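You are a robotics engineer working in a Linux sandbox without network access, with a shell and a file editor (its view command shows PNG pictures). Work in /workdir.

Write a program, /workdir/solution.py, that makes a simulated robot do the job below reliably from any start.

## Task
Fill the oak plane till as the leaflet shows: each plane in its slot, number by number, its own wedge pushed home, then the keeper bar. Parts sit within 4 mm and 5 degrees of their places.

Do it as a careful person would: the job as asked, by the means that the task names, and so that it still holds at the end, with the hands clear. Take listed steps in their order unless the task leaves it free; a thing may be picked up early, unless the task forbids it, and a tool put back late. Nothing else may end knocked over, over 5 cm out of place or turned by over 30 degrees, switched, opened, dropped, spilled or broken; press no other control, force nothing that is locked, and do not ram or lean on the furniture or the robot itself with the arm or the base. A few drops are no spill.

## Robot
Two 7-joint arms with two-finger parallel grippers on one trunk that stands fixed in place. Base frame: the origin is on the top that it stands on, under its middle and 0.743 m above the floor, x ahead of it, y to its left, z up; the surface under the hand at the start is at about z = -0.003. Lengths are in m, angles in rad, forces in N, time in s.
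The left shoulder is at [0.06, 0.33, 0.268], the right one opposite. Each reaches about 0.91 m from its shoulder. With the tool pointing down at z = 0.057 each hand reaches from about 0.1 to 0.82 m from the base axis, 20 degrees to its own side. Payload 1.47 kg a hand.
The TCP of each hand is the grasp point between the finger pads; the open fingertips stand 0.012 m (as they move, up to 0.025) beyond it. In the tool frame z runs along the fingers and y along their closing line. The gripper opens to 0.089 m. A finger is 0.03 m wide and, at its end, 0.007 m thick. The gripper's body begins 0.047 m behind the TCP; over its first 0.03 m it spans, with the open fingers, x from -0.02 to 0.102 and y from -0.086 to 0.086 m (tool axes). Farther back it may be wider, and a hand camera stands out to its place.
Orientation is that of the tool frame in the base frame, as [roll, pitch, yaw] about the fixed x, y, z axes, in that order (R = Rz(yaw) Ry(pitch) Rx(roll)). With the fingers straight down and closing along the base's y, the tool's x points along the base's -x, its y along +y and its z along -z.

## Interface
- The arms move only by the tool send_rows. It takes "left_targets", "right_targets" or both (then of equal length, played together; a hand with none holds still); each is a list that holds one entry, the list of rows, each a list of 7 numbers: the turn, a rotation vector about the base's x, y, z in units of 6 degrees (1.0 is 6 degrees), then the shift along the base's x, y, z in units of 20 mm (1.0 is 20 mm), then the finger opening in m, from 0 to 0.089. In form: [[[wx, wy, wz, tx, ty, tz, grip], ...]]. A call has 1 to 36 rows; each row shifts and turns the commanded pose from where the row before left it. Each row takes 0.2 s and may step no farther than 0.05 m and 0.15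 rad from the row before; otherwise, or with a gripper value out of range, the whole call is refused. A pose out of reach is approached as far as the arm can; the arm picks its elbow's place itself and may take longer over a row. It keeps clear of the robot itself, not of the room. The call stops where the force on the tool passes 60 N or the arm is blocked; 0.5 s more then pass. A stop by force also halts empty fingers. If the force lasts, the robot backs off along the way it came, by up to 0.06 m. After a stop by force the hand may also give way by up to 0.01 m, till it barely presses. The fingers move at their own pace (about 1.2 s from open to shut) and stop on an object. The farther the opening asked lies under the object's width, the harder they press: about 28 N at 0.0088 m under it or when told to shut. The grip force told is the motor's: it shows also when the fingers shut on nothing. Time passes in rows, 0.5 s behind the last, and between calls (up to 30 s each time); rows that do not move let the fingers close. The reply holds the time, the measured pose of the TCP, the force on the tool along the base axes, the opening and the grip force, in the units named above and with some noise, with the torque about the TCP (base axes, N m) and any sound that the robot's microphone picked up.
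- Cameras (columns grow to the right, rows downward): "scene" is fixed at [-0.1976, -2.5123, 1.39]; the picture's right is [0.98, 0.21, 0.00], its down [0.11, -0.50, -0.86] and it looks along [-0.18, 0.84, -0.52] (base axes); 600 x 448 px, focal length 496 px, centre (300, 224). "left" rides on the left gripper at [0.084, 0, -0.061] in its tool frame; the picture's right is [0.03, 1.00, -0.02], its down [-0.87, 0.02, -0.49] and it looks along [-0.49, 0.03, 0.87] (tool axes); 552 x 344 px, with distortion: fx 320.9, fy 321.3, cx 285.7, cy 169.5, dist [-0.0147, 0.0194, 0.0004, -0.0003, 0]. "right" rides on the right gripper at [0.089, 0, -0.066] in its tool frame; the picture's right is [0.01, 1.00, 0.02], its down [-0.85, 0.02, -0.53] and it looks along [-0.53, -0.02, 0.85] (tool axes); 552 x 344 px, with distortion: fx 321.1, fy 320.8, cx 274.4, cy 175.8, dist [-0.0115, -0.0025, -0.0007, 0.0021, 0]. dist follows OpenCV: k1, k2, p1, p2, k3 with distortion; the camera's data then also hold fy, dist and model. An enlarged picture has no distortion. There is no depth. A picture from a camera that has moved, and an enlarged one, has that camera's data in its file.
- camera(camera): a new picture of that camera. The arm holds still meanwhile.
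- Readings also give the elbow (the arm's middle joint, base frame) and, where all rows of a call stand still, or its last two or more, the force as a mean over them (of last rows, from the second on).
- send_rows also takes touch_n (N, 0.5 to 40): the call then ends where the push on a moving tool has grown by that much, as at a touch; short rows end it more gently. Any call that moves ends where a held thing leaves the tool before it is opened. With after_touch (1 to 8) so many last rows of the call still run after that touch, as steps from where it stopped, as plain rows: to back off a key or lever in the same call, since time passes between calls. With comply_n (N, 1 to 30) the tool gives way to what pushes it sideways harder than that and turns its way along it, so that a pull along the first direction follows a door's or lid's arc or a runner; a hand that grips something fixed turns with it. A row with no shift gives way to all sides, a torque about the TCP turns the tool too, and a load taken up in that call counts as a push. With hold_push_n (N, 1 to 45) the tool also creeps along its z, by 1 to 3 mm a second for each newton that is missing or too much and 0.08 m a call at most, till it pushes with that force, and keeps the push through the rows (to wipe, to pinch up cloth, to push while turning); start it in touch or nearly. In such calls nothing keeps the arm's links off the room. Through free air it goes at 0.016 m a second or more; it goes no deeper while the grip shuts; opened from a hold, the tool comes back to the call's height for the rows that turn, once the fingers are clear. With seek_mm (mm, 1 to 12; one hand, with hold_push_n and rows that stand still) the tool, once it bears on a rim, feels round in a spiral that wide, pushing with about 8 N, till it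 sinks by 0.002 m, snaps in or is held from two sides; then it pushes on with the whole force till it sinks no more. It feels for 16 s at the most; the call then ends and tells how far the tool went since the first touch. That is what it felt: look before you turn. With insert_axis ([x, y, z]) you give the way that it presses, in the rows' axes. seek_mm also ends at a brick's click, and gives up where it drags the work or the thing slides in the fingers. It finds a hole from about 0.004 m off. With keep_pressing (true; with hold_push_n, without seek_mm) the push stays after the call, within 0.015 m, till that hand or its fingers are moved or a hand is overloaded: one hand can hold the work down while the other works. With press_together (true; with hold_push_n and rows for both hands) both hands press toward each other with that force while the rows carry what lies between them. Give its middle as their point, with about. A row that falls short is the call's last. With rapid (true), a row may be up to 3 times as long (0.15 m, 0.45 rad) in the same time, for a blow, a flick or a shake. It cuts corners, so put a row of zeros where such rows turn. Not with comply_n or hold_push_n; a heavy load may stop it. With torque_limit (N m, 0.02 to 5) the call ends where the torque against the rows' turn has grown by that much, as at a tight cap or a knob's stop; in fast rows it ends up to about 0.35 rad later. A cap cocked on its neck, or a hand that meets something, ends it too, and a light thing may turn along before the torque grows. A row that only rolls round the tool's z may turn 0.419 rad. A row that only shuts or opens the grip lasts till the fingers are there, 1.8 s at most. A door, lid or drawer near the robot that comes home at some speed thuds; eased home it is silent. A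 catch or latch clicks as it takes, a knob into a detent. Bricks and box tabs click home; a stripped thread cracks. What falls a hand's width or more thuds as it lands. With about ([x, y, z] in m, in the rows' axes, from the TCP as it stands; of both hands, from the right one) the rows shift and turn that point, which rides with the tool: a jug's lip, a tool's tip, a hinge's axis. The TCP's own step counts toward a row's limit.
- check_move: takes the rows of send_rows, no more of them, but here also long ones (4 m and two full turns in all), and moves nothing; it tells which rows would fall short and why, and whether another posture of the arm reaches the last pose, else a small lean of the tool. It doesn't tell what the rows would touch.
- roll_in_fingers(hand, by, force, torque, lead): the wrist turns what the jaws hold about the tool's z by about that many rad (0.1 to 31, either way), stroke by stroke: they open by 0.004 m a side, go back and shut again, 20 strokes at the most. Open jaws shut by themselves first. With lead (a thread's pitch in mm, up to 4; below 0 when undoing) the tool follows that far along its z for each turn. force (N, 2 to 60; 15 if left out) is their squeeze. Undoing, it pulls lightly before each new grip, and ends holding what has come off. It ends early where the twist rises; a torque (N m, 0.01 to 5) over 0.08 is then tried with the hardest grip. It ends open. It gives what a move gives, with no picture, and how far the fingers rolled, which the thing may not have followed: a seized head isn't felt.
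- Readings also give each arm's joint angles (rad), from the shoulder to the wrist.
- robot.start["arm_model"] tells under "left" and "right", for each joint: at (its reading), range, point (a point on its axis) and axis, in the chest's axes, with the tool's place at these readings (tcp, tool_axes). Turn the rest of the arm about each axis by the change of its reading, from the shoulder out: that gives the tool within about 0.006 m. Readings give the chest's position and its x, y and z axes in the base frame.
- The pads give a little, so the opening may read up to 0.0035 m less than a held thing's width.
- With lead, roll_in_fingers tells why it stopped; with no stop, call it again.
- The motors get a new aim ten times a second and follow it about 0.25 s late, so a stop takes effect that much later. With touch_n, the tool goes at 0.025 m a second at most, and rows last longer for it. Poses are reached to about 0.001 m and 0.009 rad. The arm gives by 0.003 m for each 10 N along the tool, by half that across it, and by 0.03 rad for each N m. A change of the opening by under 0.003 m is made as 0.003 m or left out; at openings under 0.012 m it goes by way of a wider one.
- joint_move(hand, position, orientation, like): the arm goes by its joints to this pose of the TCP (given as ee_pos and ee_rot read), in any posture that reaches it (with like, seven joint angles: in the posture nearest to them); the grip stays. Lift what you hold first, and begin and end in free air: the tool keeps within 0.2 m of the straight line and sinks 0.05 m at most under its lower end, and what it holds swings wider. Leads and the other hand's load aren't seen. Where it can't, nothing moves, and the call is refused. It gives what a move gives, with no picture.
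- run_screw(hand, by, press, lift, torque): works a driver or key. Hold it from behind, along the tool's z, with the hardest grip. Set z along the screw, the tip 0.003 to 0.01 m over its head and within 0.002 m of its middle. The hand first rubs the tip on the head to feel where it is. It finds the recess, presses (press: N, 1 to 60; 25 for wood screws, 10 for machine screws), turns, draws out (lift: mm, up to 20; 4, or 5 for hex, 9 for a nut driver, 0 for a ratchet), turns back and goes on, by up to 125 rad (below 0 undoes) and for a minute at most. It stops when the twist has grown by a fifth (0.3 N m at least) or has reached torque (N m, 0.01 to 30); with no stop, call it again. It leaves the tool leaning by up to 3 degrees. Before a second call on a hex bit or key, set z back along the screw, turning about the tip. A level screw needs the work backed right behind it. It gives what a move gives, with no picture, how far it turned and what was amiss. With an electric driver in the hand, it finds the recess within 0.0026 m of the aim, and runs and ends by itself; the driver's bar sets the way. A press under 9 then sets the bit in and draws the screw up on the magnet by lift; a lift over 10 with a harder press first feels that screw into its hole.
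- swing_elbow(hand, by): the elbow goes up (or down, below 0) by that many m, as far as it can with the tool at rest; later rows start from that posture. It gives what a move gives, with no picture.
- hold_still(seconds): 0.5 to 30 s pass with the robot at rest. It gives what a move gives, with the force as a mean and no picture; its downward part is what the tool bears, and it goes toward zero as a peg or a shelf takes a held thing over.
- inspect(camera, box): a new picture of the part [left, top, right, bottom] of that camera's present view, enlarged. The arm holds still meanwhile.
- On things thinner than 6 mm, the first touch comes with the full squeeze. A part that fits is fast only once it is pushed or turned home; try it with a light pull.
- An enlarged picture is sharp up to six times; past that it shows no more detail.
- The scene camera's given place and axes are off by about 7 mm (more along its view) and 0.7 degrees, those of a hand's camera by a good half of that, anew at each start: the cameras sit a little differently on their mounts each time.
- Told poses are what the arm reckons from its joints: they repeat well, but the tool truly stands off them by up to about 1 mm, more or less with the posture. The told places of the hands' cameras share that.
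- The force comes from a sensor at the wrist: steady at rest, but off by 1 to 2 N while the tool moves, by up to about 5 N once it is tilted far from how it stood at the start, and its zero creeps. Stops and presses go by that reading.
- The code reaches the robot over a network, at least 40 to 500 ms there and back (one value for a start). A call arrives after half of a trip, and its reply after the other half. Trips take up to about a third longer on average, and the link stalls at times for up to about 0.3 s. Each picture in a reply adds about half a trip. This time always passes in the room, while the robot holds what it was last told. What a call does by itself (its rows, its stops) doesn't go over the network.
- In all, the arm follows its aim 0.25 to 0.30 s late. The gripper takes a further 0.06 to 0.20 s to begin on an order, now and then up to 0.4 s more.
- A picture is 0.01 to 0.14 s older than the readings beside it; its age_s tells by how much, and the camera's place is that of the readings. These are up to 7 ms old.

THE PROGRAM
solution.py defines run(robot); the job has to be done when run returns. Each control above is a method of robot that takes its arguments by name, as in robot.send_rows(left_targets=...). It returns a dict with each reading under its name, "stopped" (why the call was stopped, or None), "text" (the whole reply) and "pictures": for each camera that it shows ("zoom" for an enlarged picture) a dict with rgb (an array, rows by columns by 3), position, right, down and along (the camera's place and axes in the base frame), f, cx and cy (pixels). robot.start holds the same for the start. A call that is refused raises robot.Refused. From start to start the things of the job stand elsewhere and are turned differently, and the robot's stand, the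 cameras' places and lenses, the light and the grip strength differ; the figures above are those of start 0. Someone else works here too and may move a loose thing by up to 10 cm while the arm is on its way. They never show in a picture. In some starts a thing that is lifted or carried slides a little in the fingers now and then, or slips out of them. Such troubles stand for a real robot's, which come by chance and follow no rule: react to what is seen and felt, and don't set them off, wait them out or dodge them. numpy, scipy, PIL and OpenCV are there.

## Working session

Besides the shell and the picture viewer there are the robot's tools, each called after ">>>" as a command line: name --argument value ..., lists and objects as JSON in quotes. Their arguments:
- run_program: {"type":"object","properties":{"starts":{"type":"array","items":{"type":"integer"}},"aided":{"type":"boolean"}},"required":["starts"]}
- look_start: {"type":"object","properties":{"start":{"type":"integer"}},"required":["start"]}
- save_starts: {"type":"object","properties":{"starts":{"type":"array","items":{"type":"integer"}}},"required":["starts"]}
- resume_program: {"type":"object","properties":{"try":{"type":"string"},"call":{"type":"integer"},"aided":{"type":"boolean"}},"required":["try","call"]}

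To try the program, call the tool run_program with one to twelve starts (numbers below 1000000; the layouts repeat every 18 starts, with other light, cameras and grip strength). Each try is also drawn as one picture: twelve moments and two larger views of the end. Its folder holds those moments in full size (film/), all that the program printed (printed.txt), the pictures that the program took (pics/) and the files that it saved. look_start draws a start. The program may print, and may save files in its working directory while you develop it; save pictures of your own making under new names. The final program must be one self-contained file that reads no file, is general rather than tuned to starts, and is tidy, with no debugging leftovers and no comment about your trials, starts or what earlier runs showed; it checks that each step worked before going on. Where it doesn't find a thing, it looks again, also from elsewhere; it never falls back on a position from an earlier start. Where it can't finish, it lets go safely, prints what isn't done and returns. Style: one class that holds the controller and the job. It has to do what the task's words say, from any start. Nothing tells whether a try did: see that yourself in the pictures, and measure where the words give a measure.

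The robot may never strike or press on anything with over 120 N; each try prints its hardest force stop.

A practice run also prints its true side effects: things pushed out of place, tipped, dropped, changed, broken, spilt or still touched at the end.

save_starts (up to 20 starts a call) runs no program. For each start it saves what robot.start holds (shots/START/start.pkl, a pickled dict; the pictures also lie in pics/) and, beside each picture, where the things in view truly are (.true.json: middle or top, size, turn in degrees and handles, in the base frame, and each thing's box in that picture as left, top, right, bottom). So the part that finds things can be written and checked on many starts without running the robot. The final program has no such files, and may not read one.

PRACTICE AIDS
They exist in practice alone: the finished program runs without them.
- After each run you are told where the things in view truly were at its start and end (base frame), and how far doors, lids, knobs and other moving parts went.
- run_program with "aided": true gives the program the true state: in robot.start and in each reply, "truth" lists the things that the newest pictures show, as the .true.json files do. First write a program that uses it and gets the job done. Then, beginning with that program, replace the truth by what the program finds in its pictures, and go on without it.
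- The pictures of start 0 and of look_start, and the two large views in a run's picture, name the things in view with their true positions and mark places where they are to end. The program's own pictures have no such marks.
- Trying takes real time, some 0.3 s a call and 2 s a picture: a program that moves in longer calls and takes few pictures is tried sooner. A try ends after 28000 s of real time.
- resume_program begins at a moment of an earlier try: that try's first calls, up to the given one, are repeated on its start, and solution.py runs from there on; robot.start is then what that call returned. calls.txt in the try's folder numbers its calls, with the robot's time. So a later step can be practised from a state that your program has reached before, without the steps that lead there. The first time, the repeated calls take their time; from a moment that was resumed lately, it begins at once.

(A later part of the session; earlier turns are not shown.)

```bash
cd /workdir; cat src/e*.py
```

```text
    # ------------------------------------------------------------ finding

    def seen_at(self, view, points, screens):
        """The colours that a view shows at points of the base frame, and which of them it sees."""
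        local = apply(inverse(self.camera_of(view)), points)
        seen = unobstructed(view, local.reshape(-1, 3), screens).reshape(points.shape[:-1])
        return sample(view.image, project(view, local)), seen

    def find_wall(self, views, bearings):
        """The upright plane over the line where the green mat ends, in one of these directions."""
        along, out = np.meshgrid(np.arange(-0.7, 0.7, 0.02), np.arange(0.4, 1.0, 0.002), indexing="ij")
        screens, best = [self.screens(view, self.till) for view in views], (-1, None)
        for bearing in bearings:
            pose = level([0, 0, self.top], bearing)
            points, score = apply(pose, np.dstack([out, along, 0 * out])), 0
            for view, hiding in zip(views, screens):
                colours, seen = self.seen_at(view, points, hiding)
                seen = cv2.erode(seen.astype(np.uint8), np.ones((1, 15))) > 0
                green = np.where(seen, cv2.blur(greenness(colours), (11, 1)), np.nan)
                beyond = np.fmax.accumulate(green[:, ::-1], axis=1)[:, ::-1]
                score += np.nansum((green[:, :-12] - beyond[:, 12:]).clip(-0.1, 0.1), axis=0)
            if score.max() > best[0]:
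                best = (score.max(), -np.r_[pose[:3, 0], out[0, score.argmax() + 6]])
        return best[1]

    def bare(self, points):
        """Whether some picture has shown green mat under each of these points."""
        points, likeness = np.c_[points[:, :2], np.full(len(points), self.top)], np.zeros(len(points))
        for view in self.mat_views:
            pixels = project(view, apply(inverse(self.camera_of(view)), points))
            likeness = np.maximum(likeness, view.likeness["mat"][cells(view, pixels)] * in_picture(view, pixels))
        return (likeness > 0.4).all()

    def mask(self, view, target):
        """Marks as free the pixels that show neither the fingers nor, roughly, another known thing."""
        view.free = np.ones(view.image.shape[:2], np.float32)
        to_camera = inverse(self.camera_of(view))
        tool, opening = view.fingers[0]
        bodies = [apply(tool, edges[:, 0]) for edges, _ in finger_boxes(opening)]
        bodies += [apply(self.pose_of(thing), thing.shape.lines[:, 0]) for thing in self.parts + [self.leaflet]
                   if thing is not target and thing.pose is not None]
        for points in bodies:
            outline = cv2.convexHull(project(view, apply(to_camera, points)).clip(-5000, 5000).astype(np.int32))
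            cv2.fillConvexPoly(view.free, outline, 0)
        view.free[[0, -1]] = view.free[:, [0, -1]] = 0

    def possible(self, thing, poses):
        """The poses in which a thing is within reach and clear of the walls, the robot and other things."""
        if thing is self.leaflet:
            poses = poses[(poses[:, 0, 0] > 0) & (norm(poses[:, :3, 3] - self.till.pose[:3, 3]) < 0.35)]
        points = carried(poses, as_spheres(thing.shape.core[:8]))
        columns = [self.arms[hand].point[0, :2] for hand in HANDS] + [MAST]
        clear = (self.room(points, [thing]) > -3 * MM) & (norm(points[..., None, :2] - columns).min(2) > 0.07)
        return poses[(clear & (points[..., 0] > 0) & (points[..., 0] < REACH)).all(1)]

    def vote(self, votes, thing, poses, views, doubt):
        """The share of the votes that each pose gets in all views; doubt counts against little evidence."""
        got, due = sum(votes(view, inverse(self.camera_of(view)) @ poses, thing) for view in views)
        return got / (due + doubt)

    def best_voted(self, thing, poses, views, count):
        """The poses that agree best with the colours and edges of the views, best first."""
        tints = self.vote(tint_votes, thing, poses, views, 3)
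        poses, tints = poses[tints > 0.25], tints[tints > 0.25]
        return poses[np.argsort(-0.5 * tints - self.vote(edge_votes, thing, poses, views, 15))[:count]]

    def candidates(self, thing, views, rests, spread):
        """Fitted poses at which the thing may rest in the views, each with a score, best first."""
        step, poses, fits = max(thing.shape.size) / 40, [], []
        for view in views:
            self.mask(view, thing)
            for rest in rests:
                own = poses_on_lines(view, self.camera_of(view), thing.shape, rest, step)
                for some in np.array_split(own, len(own) // 15000 + 1):
                    poses.append(self.best_voted(thing, self.possible(thing, some), [view], 100 + 200 // len(rests)))
        poses = self.best_voted(thing, np.vstack(poses), views, 1000)
        while len(poses) and len(fits) < 5:
            fits.append(self.rate(thing, poses[0], views, spread))
            poses = poses[norm(carried(poses - poses[0], as_spheres(thing.shape.core[:8]))).max(1) > 0.012]
        return sorted(fits, key=lambda found: -found.score)

    def rate(self, thing, guess, views, spread):
        """Fits a thing to the views that show it, and scores the fit by its edges and colour."""
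        views = [view for view in views if self.vote(tint_votes, thing, guess[None], [view], 1)[0] > 0]
        found = self.fit(thing, guess, views, spread, searches=1 + bool(spread[3]), reaches=(3, 2, 1.5))
        found.tint = self.vote(tint_votes, thing, found.pose[None], views, 3)[0] if views else 0
        found.thing, found.score = thing, found.share * found.amount / (found.amount + 8) + 0.5 * found.tint
        return found

    def best_find(self, thing, views, rests, spread=STANDING.spread, needed=FOUND):
        """The best pose for a thing in the views, or None."""
        fits = [found for found in self.candidates(thing, views, rests, spread)
                if found.score > needed and len(self.possible(thing, found.pose[None]))]
        return fits[0] if fits else None

    def rests(self, part, lie):
        """A part's poses over the origin for these ways of lying."""
        faces = [turn([0, pitch * DEG, 0]) @ turn([roll * DEG, 0, 0]) for roll in lie.rolls for pitch in lie.pitches
                 if part.kind != "keeper" or -90 < roll <= 90]
        return [frame((self.top + height * self.unit - (part.shape.points @ face[2]).min()) * UP, face)
                for face in faces for height in lie.heights]

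    def find_lying(self, part, views, lie):
        return self.best_find(part, views, self.rests(part, lie), lie.spread)

    def find_parts(self, parts, views, lie):
        """Finds parts in the views, the clearest first, so that none takes another's place."""
        for part in parts:
            self.forget(part)
        finds = [self.find_lying(part, views, lie) for part in parts]
        while any(finds):
            *finds, found = sorted(filter(None, finds), key=lambda found: found.score)
            if len(self.possible(found.thing, found.pose[None])):
                found.thing.pose = found.pose
            else:
                finds.append(self.find_lying(found.thing, views, lie))

    def find_fallen(self, part, views):
        """Finds a part that may lie on any face or lean on something."""
        self.forget(part)
        found = self.find_lying(part, views, FALLEN)
        if not found or found.share < 0.75:
            leaning = self.find_lying(part, views, LEANING)
            found = leaning if leaning and (not found or leaning.score > found.score + 0.04) else found
        part.pose = found.pose if found else None

    def search_view(self, point, distance, yaw, tilt):
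        hand = self.nearest_hand(point)
        self.look_at(hand, point, distance, yaw, tilt)
        view = prepare_search(self.shoot(hand))
        self.mat_views = self.mat_views[:7] + self.mat_views[7:][-12:] + [view]
        return view

    def overview(self, attempt):
        """Pictures of the whole top from high above; each attempt looks from other places."""
        x, wall = 0.35 + 0.06 * ((attempt + 1) % 3 - 1), self.walls[0]
        ys = np.linspace(-0.41, (wall[3] + 0.17 - x * wall[0]) / wall[1], 7)
        return [self.search_view(np.array([x, y, self.top]), 0.43, -90, 4 * (attempt % 4))
                for y in [*ys[ys <= 0.11][::-1], *ys[ys > 0.11][::-1]]]

    def close_views(self, point):
        """Near pictures of a place on the top, from three sides."""
        return [self.search_view(np.r_[point[:2], self.top + 0.02], 0.3, yaw, tilt)
                for yaw, tilt in ((-90, 25), (-90, -15), (180, 25))]

    def find_loose_parts(self, views):
        """Finds all parts that are still to go in; the small wedges take a second, nearer look."""
        self.find_parts(self.planes + [self.keeper], views, STANDING)
        self.find_parts(self.wedges, views, SHELVED)
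        points, near = np.array([self.middle_of(wedge) for wedge in self.wedges if wedge.pose is not None]), []
        while len(points):
            neighbours = norm(points[:, None] - points) < 0.11
            group = neighbours[neighbours.sum(1).argmax()]
            near += self.close_views(points[group].mean(0))
            points = points[~group]
        if near:
            self.find_parts(self.wedges, near, SHELVED)

    def check_neighbours(self, part, views):
        """Measures the loose parts around a fallen one anew; any that it knocked away is looked for."""
        for other in self.parts:
            if other is not part and other.pose is not None and not other.done:
                if norm((self.outline_of(other) - part.near)[:, :2]).min() < 0.1:
                    try:
                        self.measure(other, views, STANDING.spread)
                    except RuntimeError:
                        self.find_fallen(other, views)

    def find_again(self, part, attempt):
        """Looks for a part in its place if it was near that, around where it was last, then over the whole top."""
        if part.near is not None and norm(part.near - apply(self.places(part)[0], part.shape.middle)) < 0.08:
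            hand = HANDS[attempt % 2]
            self.park(other_hand(hand))
            self.watch(hand, part)
            self.inspect_place(hand, part)
        if part.pose is None and part.near is not None:
            views = self.close_views(part.near)
            self.check_neighbours(part, views)
            self.find_fallen(part, views)
        if part.pose is None:
            self.find_fallen(part, self.overview(attempt))
        if part.pose is not None and (part.near is None or norm((self.middle_of(part) - part.near)[:2]) > 0.07):
            self.find_fallen(part, self.close_views(self.middle_of(part)))
        if part.pose is None:
            raise RuntimeError(f"the {part.name} is nowhere to be seen")

    def check_till(self):
        """Measures the till from both sides, and sees that all that was put in still sits there."""
        views = []
        for hand, yaw in zip(HANDS, (-90, 90)):
            self.look_at(hand, self.middle_of(self.till), 0.42, heading(self.till.pose) / DEG + yaw, 25)
            views.append(self.shoot(hand, self.outline_of(self.till)))
        self.measure(self.till, views, (2, 2, 0.2, 0, 0, 0.7))
        self.till.near = None
        for part in self.parts:
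            if part.done and self.fit(part, part.pose, views, (0.5, 0.5, 0.5, 0, 0, 0.2), searches=0).share < 0.45:
                part.done = False
                self.forget(part)

    def search_till(self, attempt):
        """Looks for the till over the whole top: for the last plane in it, if it holds any."""
        views, mark = self.overview(attempt), [self.till, *(plane for plane in self.planes if plane.done)][-1]
        group, rest = [(thing, thing.pose) for thing in self.things if thing.done or thing is self.till], mark.pose
        for thing, _ in group:
            thing.pose = None
        found = self.best_find(mark, views, [frame(rest[2, 3] * UP)], needed=0.5)
        for thing, pose in group:
            thing.pose = found.pose @ inverse(rest) @ pose if found else pose

    def find_till_again(self, attempt):
        try:
            self.check_till()
        except RuntimeError:
            self.search_till(attempt)
            self.check_till()

    def survey(self, attempt):
        """Finds the walls, the till, the leaflet and the parts, and calibrates the cameras."""
        if not self.walls:
            self.first_views = [prepare_search(self.view_of(hand, self.robot.start["pictures"][hand])) for hand in HANDS]
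            self.finger_views = [view for hand in HANDS for view in self.calibrate_on_fingers(hand)]
            self.walls = [self.find_wall(self.first_views, np.arange(78, 103) * DEG)]
        views, ground = self.overview(attempt), frame(self.top * UP)
        sizes = [ground @ np.diag([growth] * 3 + [1]) for growth in np.arange(0.9, 1.12, 0.025) / self.scale]
        till = self.best_find(self.till, views, sizes, needed=0.5)
        if not till:
            raise RuntimeError("the till isn't to be seen")
        self.set_scale(self.scale * norm(till.pose[:3, 0]))
        self.till.pose = level([*till.pose[:2, 3], self.top], heading(till.pose))
        leaflet = self.best_find(self.leaflet, views + self.first_views, [ground], needed=0.5)
        if not leaflet:
            raise RuntimeError("the till's leaflet isn't to be seen")
        self.leaflet.pose = leaflet.pose
        self.walls = [self.find_wall(views + self.first_views, heading(self.till.pose) + (side + np.arange(-2, 3)) * DEG)
                      for side in (90, 0)]
        till_views = []
        for hand in HANDS:
            for yaw, tilt in ((-90, -10), (-90, 25), (90, 15)):
                self.look_at(hand, self.till.pose[:3, 3], 0.42, yaw, tilt)
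                till_views.append(self.shoot(hand, self.outline_of(self.till)))
        if self.calibrate_on_till(self.finger_views, till_views) < 0.4:
            raise RuntimeError("the pictures of the till don't agree")
        self.find_loose_parts(views)
```

```bash
cd /workdir; sed -n 1,300p src/f*.py
```

```text
    # ------------------------------------------------------------ where parts belong and how to hold them

    def places(self, part):
        """The poses in which a part is where the leaflet shows it."""
        if part.kind == "plane":
            return [self.till.pose @ frame(self.unit * np.array([SLOT_X, SLOT_Y[part.index], SLOT_FLOOR]))]
        if part.kind == "keeper":
            seat = self.unit * np.array([PIN[0], 0, POST_TOP])
            return [self.till.pose @ level(seat, yaw * DEG) for yaw in (90, -90)]
        mouth = frame(self.unit * np.array([BED_MOUTH, 0, PLANE_HEIGHT]), turn([0, BED_ANGLE, 0]))
        return [self.planes[part.index].pose @ mouth @ frame([self.unit * (HOME_DEPTH - WEDGE_REACH), 0, 0])]

    def place_like(self, part, pose):
        return min(self.places(part), key=lambda place: abs(place - pose).sum())

    def way_in(self, part):
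        """The shift that takes a part from just outside its place into it."""
        if part.kind == "wedge":
            return self.places(part)[0][:3, 0] * (HOME_DEPTH + 5) * self.unit
        return -UP * 30 * self.unit

    def short_of(self, part):
        """How far a part still is from its place, along its way in."""
        way = self.way_in(part)
        return (apply(self.places(part)[0], part.shape.middle) - self.middle_of(part)) @ way / norm(way)

    def is_in(self, part, short=2.5 * MM):
        """Whether a part is in its place, or on its way in by no more than short."""
        way, middle, pose = self.way_in(part), frame(part.shape.middle), self.pose_of(part)
        pushed = moved(pose, way / norm(way) * np.clip(self.short_of(part), -3 * MM, short))
        play = (3, 3.5) if self.short_of(part) < 2.5 * MM else (7, 6)
        return self.short_of(part) < short and close(pushed @ middle, self.place_like(part, pose) @ middle, *play)

    def grips(self, part):
        """Ways to hold a part, best first: the tool's pose in its frame, and how little each is liked.

        The roll tells from which side the tool comes; only a final grip can put the part in.
        """
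        grips = []
        for roll in (0, 90, -90, 180):
            side = frame(rotation=turn([roll * DEG, 0, 0]))
            points = part.shape.points @ side[:3, :3]
            alongs, depths, leans = GRIPS["blade" if roll and part.kind == "wedge" else part.kind]
            for along, lean, depth, yaw in itertools.product(alongs, leans, depths, (0, np.pi)):
                across = points[abs(points[:, 0] - along * self.unit) < 16 * MM, 1]
                width = across.max() - across.min()
                lowest = max(points[:, 2].max() - depth * self.unit, points[:, 2].min() + 2.5 * MM)
                tip, sine, cosine = fingertip(width), np.sin(lean * DEG), np.cos(lean * DEG)
                position = [along * self.unit - (tip - 12 * MM) * sine, across.min() + width / 2,
                            lowest + (tip - 3 * MM) * cosine + (13 * abs(sine) + 3) * MM]
                pose = side @ frame(position, turn([0, -lean * DEG, 0]) @ pointing(yaw))
                grips.append(Record(pose=pose, entry=pose, width=width, roll=roll, cost=alongs[along] + depths[depth], what=(along, lean, depth, round(yaw), roll),
                                    final=not roll and (part.kind != "wedge" or (along < 10 and lean > 0 and yaw > 0))))
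        return sorted(grips, key=lambda grip: grip.cost)

    def free_grips(self, part):
        """The grips for which the fingers have room where the part lies, with their opening.

        Beside something tall the hand may come in askew; the part rights itself as the fingers shut.
        """
        free = []
        for grip in self.grips(part):
            ways = []
            for askew in (0, 4, -4, 8, -8):
                entry = grip.pose @ frame(rotation=turn(askew * DEG * grip.pose[0, :3]))
                grasp = part.pose @ entry
                if grasp[2, 2] < -0.6 and abs(grasp[2, 1]) < 0.75 and all(cost for cost, *_ in ways):
                    spheres = carried(grasp[None], self.body("left", grip.width + 4 * MM))[0]
                    room = self.room(spheres, [part]).min()
                    if room > MM:
                        ways.append((max(0, 6 - room / MM) / 2.5 + abs(askew) / 3, room, entry, spheres))
            if ways:
                cost, room, grip.entry, spheres = min(ways, key=lambda way: way[0])
                low = spheres[spheres[:, 2] < self.top + (REST_TOP - 2) * MM]
                grip.opening = min(grip.width + 4 * MM + min(1.2 * room, 10 * MM), WIDE_OPEN)
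                grip.cost += cost + abs(grip.roll) / 15 + (0 if len(low) == 0 or self.bare(low) else 4)
                grip.cost += sum(close(grip.pose, plan.grip.pose, *like) for plan in part.tried for like in ((4, 5), (15, 25)))
                free.append(grip)
        return free

    def partners(self, part, grip):
        """The grips, a quarter turn nearer to upright, with which the other hand can take a part over."""
        first = carried(grip.pose[None], self.body("right", min(grip.width + 8 * MM, WIDE_OPEN)))[0]
        for other in sorted(self.grips(part), key=lambda other: not other.final):
            if abs(other.roll) == abs(grip.roll) - 90:
                other.opening = min(other.width + 14 * MM, WIDE_OPEN)
                second = carried(other.pose[None], self.body("right", other.opening))[0]
                if (norm(first[:, None, :3] - second[:, :3]) - first[:, None, 3] - second[:, 3]).min() > 8 * MM:
                    yield other

    def reachable_place(self, hand, part, grip):
        """A place of the part into which this hand can put it with this grip, and the wrist's angle there."""
        body, found = self.body(hand, grip.width + 6 * MM), []
        for place in self.places(part) if grip.final else ():
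            inside, outside = (self.stance(hand, pose @ grip.pose, body, [part])
                               for pose in (place, self.hovering(part, place)))
            if inside and outside:
                found.append(Record(place=place, wrist=inside.joints[6]))
        return min(found, key=lambda option: abs(option.wrist), default=None)

    def hovering(self, part, place):
        """Where a part waits before it goes into a place."""
        return moved(place, HOVER * UP - self.way_in(part))

    def pick_options(self, hand, part, grips, direct):
        """The grips that a hand can reach and go on with, about best first, each with its cost and the way to it.

        The tool should stand upright at the part's place or, if it is to set the part down, where that lies.
        """
        stand = self.places(part)[0] if direct else part.pose
        for cost, grip in sorted(((grip.cost + norm(lean_and_yaw(stand @ grip.pose)[0]) / (10 * DEG), grip)
                                  for grip in grips), key=lambda pair: pair[0]):
            grasp, body = part.pose @ grip.entry, self.body(hand, grip.opening)
            there = self.stance(hand, grasp, body, [part])
            target = there and self.reachable_place(hand, part, grip)
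            if not there or (direct and not target) or (grip.roll and not any(self.partners(part, grip))):
                continue
            if part.tight and not any(self.holds_on_rest(other_hand(hand), part, there.joints)):
                continue
            legs = self.route(hand, self.joints(hand), moved(grasp, 0.1 * way_out(grasp)), body)
            last = legs and self.line(hand, legs[-1].joints, grasp, body, [part])
            if not last or last.room.min() <= 0:
                continue
            if direct:
                loaded = self.body(hand, grip.width, part, inverse(grip.pose))
                lift = self.line(hand, last.joints, moved(grasp, LIFT * UP), loaded, [part])
                onward = lift and self.route(hand, lift.joints, self.hovering(part, target.place) @ grip.pose, loaded, part)
                if not onward or any(leg.curve is None for leg in onward):
                    continue
                cost += 0.3 * abs(target.wrist - there.joints[6])
            yield Record(hand=hand, grip=grip, legs=legs, cost=cost)

    def plan_pick(self, part):
        """A hand, a grip and the way to it, or None; if possible one with which the part can go straight in."""
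        near, grips = self.nearest_hand(self.middle_of(part)), self.free_grips(part)
        dislikes = {hand: (hand != near) + 0.8 * sum(plan.hand == hand for plan in part.tried) for hand in HANDS}
        for direct, hand in sorted(itertools.product((True, False), HANDS), key=lambda way: dislikes[way[1]] - 2 * way[0]):
            suited = [grip for grip in grips if grip.final or not direct]
            if suited:
                self.park(other_hand(hand))
            options = list(itertools.islice(self.pick_options(hand, part, suited, direct), 3))
            if options:
                return min(options, key=lambda option: option.cost)
        return None

    # ------------------------------------------------------------ picking up and letting go

    def shoves(self, part):
        """Free shifts of a part along the top, short ones first, each with the tool's pose behind it and its opening."""
        points, middle, bearing = self.outline_of(part), self.middle_of(part), heading(part.pose)
        least = min(self.room(as_spheres(points), [part]).min(), 0) - 2 * MM
        for distance, quarter, side in itertools.product((0.04, 0.08, 0.13, 0.2), range(4), (1, -1)):
            way, across = turn((bearing + quarter * np.pi / 2) * UP).T[:2]
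            path = points + np.linspace(0, distance, 12)[:, None, None] * way
            front = path[-1][points @ way > (points @ way).max() - 5 * MM]
            if self.room(as_spheres(np.vstack(path)), [part]).min() > least and self.bare(front[::5] + 0.01 * way):
                opening = np.clip(0.7 * np.ptp(points @ across) - 0.025, 0, 0.06)
                rotation = pointing(bearing + (quarter + side - 1) * np.pi / 2, side * 15 * DEG)
                tips = middle + ((points - middle) @ way).min() * way - 0.026 * way
                tips[2] = points[:, 2].min() + min(0.3 * np.ptp(points[:, 2]), 0.01) + 4 * MM
                yield distance * way, frame(tips - fingertip(opening) * rotation[:, 2], rotation), opening

    def shove(self, part):
        """Pushes a part that the fingers can't get round to where they can."""
        start = part.pose
        for (shift, behind, opening), hand in itertools.product(list(self.shoves(part)), HANDS):
            self.park(other_hand(hand))
            body, goal = self.body(hand, opening), moved(behind, shift * (1 + 0.01 / norm(shift)))
            ready = self.stance(hand, behind, body)
            stroke = ready and self.line(hand, ready.joints, goal, body, [part])
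            if not stroke or stroke.room.min() < 2 * MM or not self.bare(behind[None, :3, 3]):
                continue
            part.pose = moved(start, shift)
            helps, part.pose = self.plan_pick(part), start
            if helps:
                self.park(other_hand(hand))
                self.set_fingers(hand, opening)
                if self.go(hand, moved(behind, 0.03 * UP)) and not self.glide(hand, behind, touch_n=5):
                    self.glide(hand, goal, touch_n=12)
                    self.glide(hand, moved(self.aims[hand], 0.05 * UP - 0.01 * shift / norm(shift)))
                    part.pose = moved(start, shift)
                    return

    def close_on(self, hand, part, grip):
        """Brings the open fingers round a part from just outside and shuts them; gives the force in free air."""
        grasp = self.pose_of(part) @ grip.entry
        outside = moved(grasp, 0.04 * way_out(grasp))
        play = 3 * MM if part.kind == "wedge" and grip.roll % 180 else MM + 0.01 * grip.width
        self.move(hand, outside, rest=3)
        unloaded = self.force(hand)
        if not self.glide(hand, grasp, touch_n=6) or close(self.tool(hand), grasp, 4, 2):
            self.set_fingers(hand, 0)
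            if abs(self.gap(hand) + 0.2 * MM - grip.width) < play:
                part.in_hand = inverse(self.tool(hand)) @ grasp @ inverse(grip.pose)
                part.in_hand[1, 3] = inverse(grip.pose)[1, 3]
                self.held = {hand: part, other_hand(hand): None}
                return unloaded
            self.set_fingers(hand, grip.opening)
        self.glide(hand, outside)
        if not any(self.held.values()):
            self.forget(part)
        raise RuntimeError(f"the fingers didn't get round the {part.name}")

    def holds_on_rest(self, hand, wedge, other_joints=None):
        """Poses of shut fingers just over a ridge of the rest, beside a wedge that the other hand takes.

        Each comes with a pose farther out, from which to get there.
        """
        pose, body = self.pose_of(wedge), self.body(hand, 0)
        around = np.array(list(itertools.product((-0.008, 0.008), (-0.008, 0.008), (0,))))
        leans = sorted(itertools.product((0, 20, -20, 40, -40), repeat=2), key=norm)[:-4]
        for ridge, along in itertools.product((1.5, -1.5, 0.5, -0.5, 2.5, -2.5), (45, 75, 15)):
            tips = apply(pose, np.array([along * self.scale, ridge * GROOVE_PITCH, REST_TOP - GROOVE_FLOOR + 14]) * MM)
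            if any(self.bare(point[None]) for point in tips + around):
                continue
            for (ahead, aside), yaw in itertools.product(leans, (0, np.pi)):
                rotation = turn(aside * DEG * pose[:3, 0]) @ pointing(heading(pose) + yaw, ahead * DEG)
                over = frame(tips - fingertip(0) * rotation[:, 2], rotation)
                stops = (moved(over, -0.005 * UP), moved(over, -0.07 * rotation[:, 2]))
                if all(self.stance(hand, stop, body, other_joints=other_joints) for stop in stops):
                    yield over, stops[1]

    def hold_rest_down(self, hand, wedge):
        """Presses shut fingers on the wedge rest; gives the pose to go back to, or None if they can't get there."""
        self.set_fingers(hand, 0)
        for over, outside in itertools.islice(self.holds_on_rest(hand, wedge), 12):
            if self.go(hand, outside):
                if not self.glide(hand, over, touch_n=6) and self.glide(hand, moved(over, -0.02 * UP), 0.002, touch_n=5):
                    self.glide(hand, moved(self.aims[hand], -15 * GIVE * UP), 0.002)
                    return outside
                self.glide(hand, outside)
        return None

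    def lift(self, hand, part, unloaded):
        """Lifts a part. A wedge that sits tight and takes its rest along is drawn out with the other hand's help."""
        down, other = self.aims[hand], other_hand(hand)
        if part.kind == "wedge":
            self.move(hand, moved(down, 0.01 * UP), rest=4)
        if part.kind == "wedge" and (unloaded - self.force(hand))[2] > 0.8:
            self.glide(hand, down, 0.003)
            part.tight, back = True, self.hold_rest_down(other, part)
            if back is None:
                self.let_go(hand)
                raise RuntimeError(f"the {part.name} sticks in its rest")
            self.glide(hand, moved(down, 0.025 * UP), 0.002)
            self.glide(other, moved(self.aims[other], 0.015 * UP))
            self.glide(other, back)
            self.park(other)
        part.tight = False
        self.move(hand, moved(down, LIFT * UP))

    def pick(self, part):
        """Measures a part from just above, takes it and lifts it; gives the plan that it followed."""
        plan = self.plan_pick(part)
        if not plan:
            if not part.tight:
                self.shove(part)
            self.forget(part)
            raise RuntimeError(f"there was no room to hold the {part.name}")
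        hand = plan.hand
        self.set_fingers(hand, plan.grip.opening)
        if not self.follow(hand, plan.legs):
            raise RuntimeError(f"the {hand} arm can't get at the {part.name}")
        self.measure(part, [self.shoot(hand, self.outline_of(part))], (3, 3, 0.5, 0, 0, 2))
        part.tried.append(plan)
        self.lift(hand, part, self.close_on(hand, part, plan.grip))
        return plan

    def let_go(self, hand):
        """Opens the fingers a little and draws them away from a part that is borne otherwise."""
        part = self.held[hand]
        if part:
            part.pose, self.held[hand] = self.pose_of(part), None
        self.set_fingers(hand, self.gap(hand) + 7 * MM)
        self.glide(hand, moved(self.aims[hand], 0.06 * way_out(self.aims[hand])))

    def meetings(self, giver, part, grip):
        """Poses of a held part in mid air, near and low ones first, each with a grip for the other hand."""
        here, taker = self.middle_of(part), other_hand(giver)
        spots = itertools.product((0.3, 0.38, 0.46), np.arange(-0.3, 0.45, 0.1), self.top + np.array([0.12, 0.19, 0.26]))
        others = list(itertools.islice(self.partners(part, grip), 40))
        for spot, yaw, roll in itertools.product(sorted(spots, key=lambda spot: norm(spot - here) + spot[2]),
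                                                 (0, 180, 35, -35, 145, -145), {other.roll for other in others}):
            slant = turn([-(grip.roll / 2 if abs(grip.roll) == 90 else 1.5 * roll) * DEG, 0, 0])
            pose = level(spot, yaw * DEG) @ frame(rotation=slant) @ frame(-part.shape.middle)
            giving = self.stance(giver, pose @ inverse(part.in_hand), self.present_body(giver))
            for other in others[::3] if giving else ():
                body = self.body(taker, other.opening)
                if other.roll == roll and self.stance(taker, pose @ other.pose, body, [part], giving.joints):
                    yield pose, other
                    break

    def hand_over(self, giver, grip):
        """Passes a part that lay on its side to the other hand; gives that hand and its grip."""
        part, taker = self.held[giver], other_hand(giver)
        for pose, other in self.meetings(giver, part, grip):
            self.park(taker)
            self.set_fingers(taker, other.opening)
            grasp = pose @ other.pose
```

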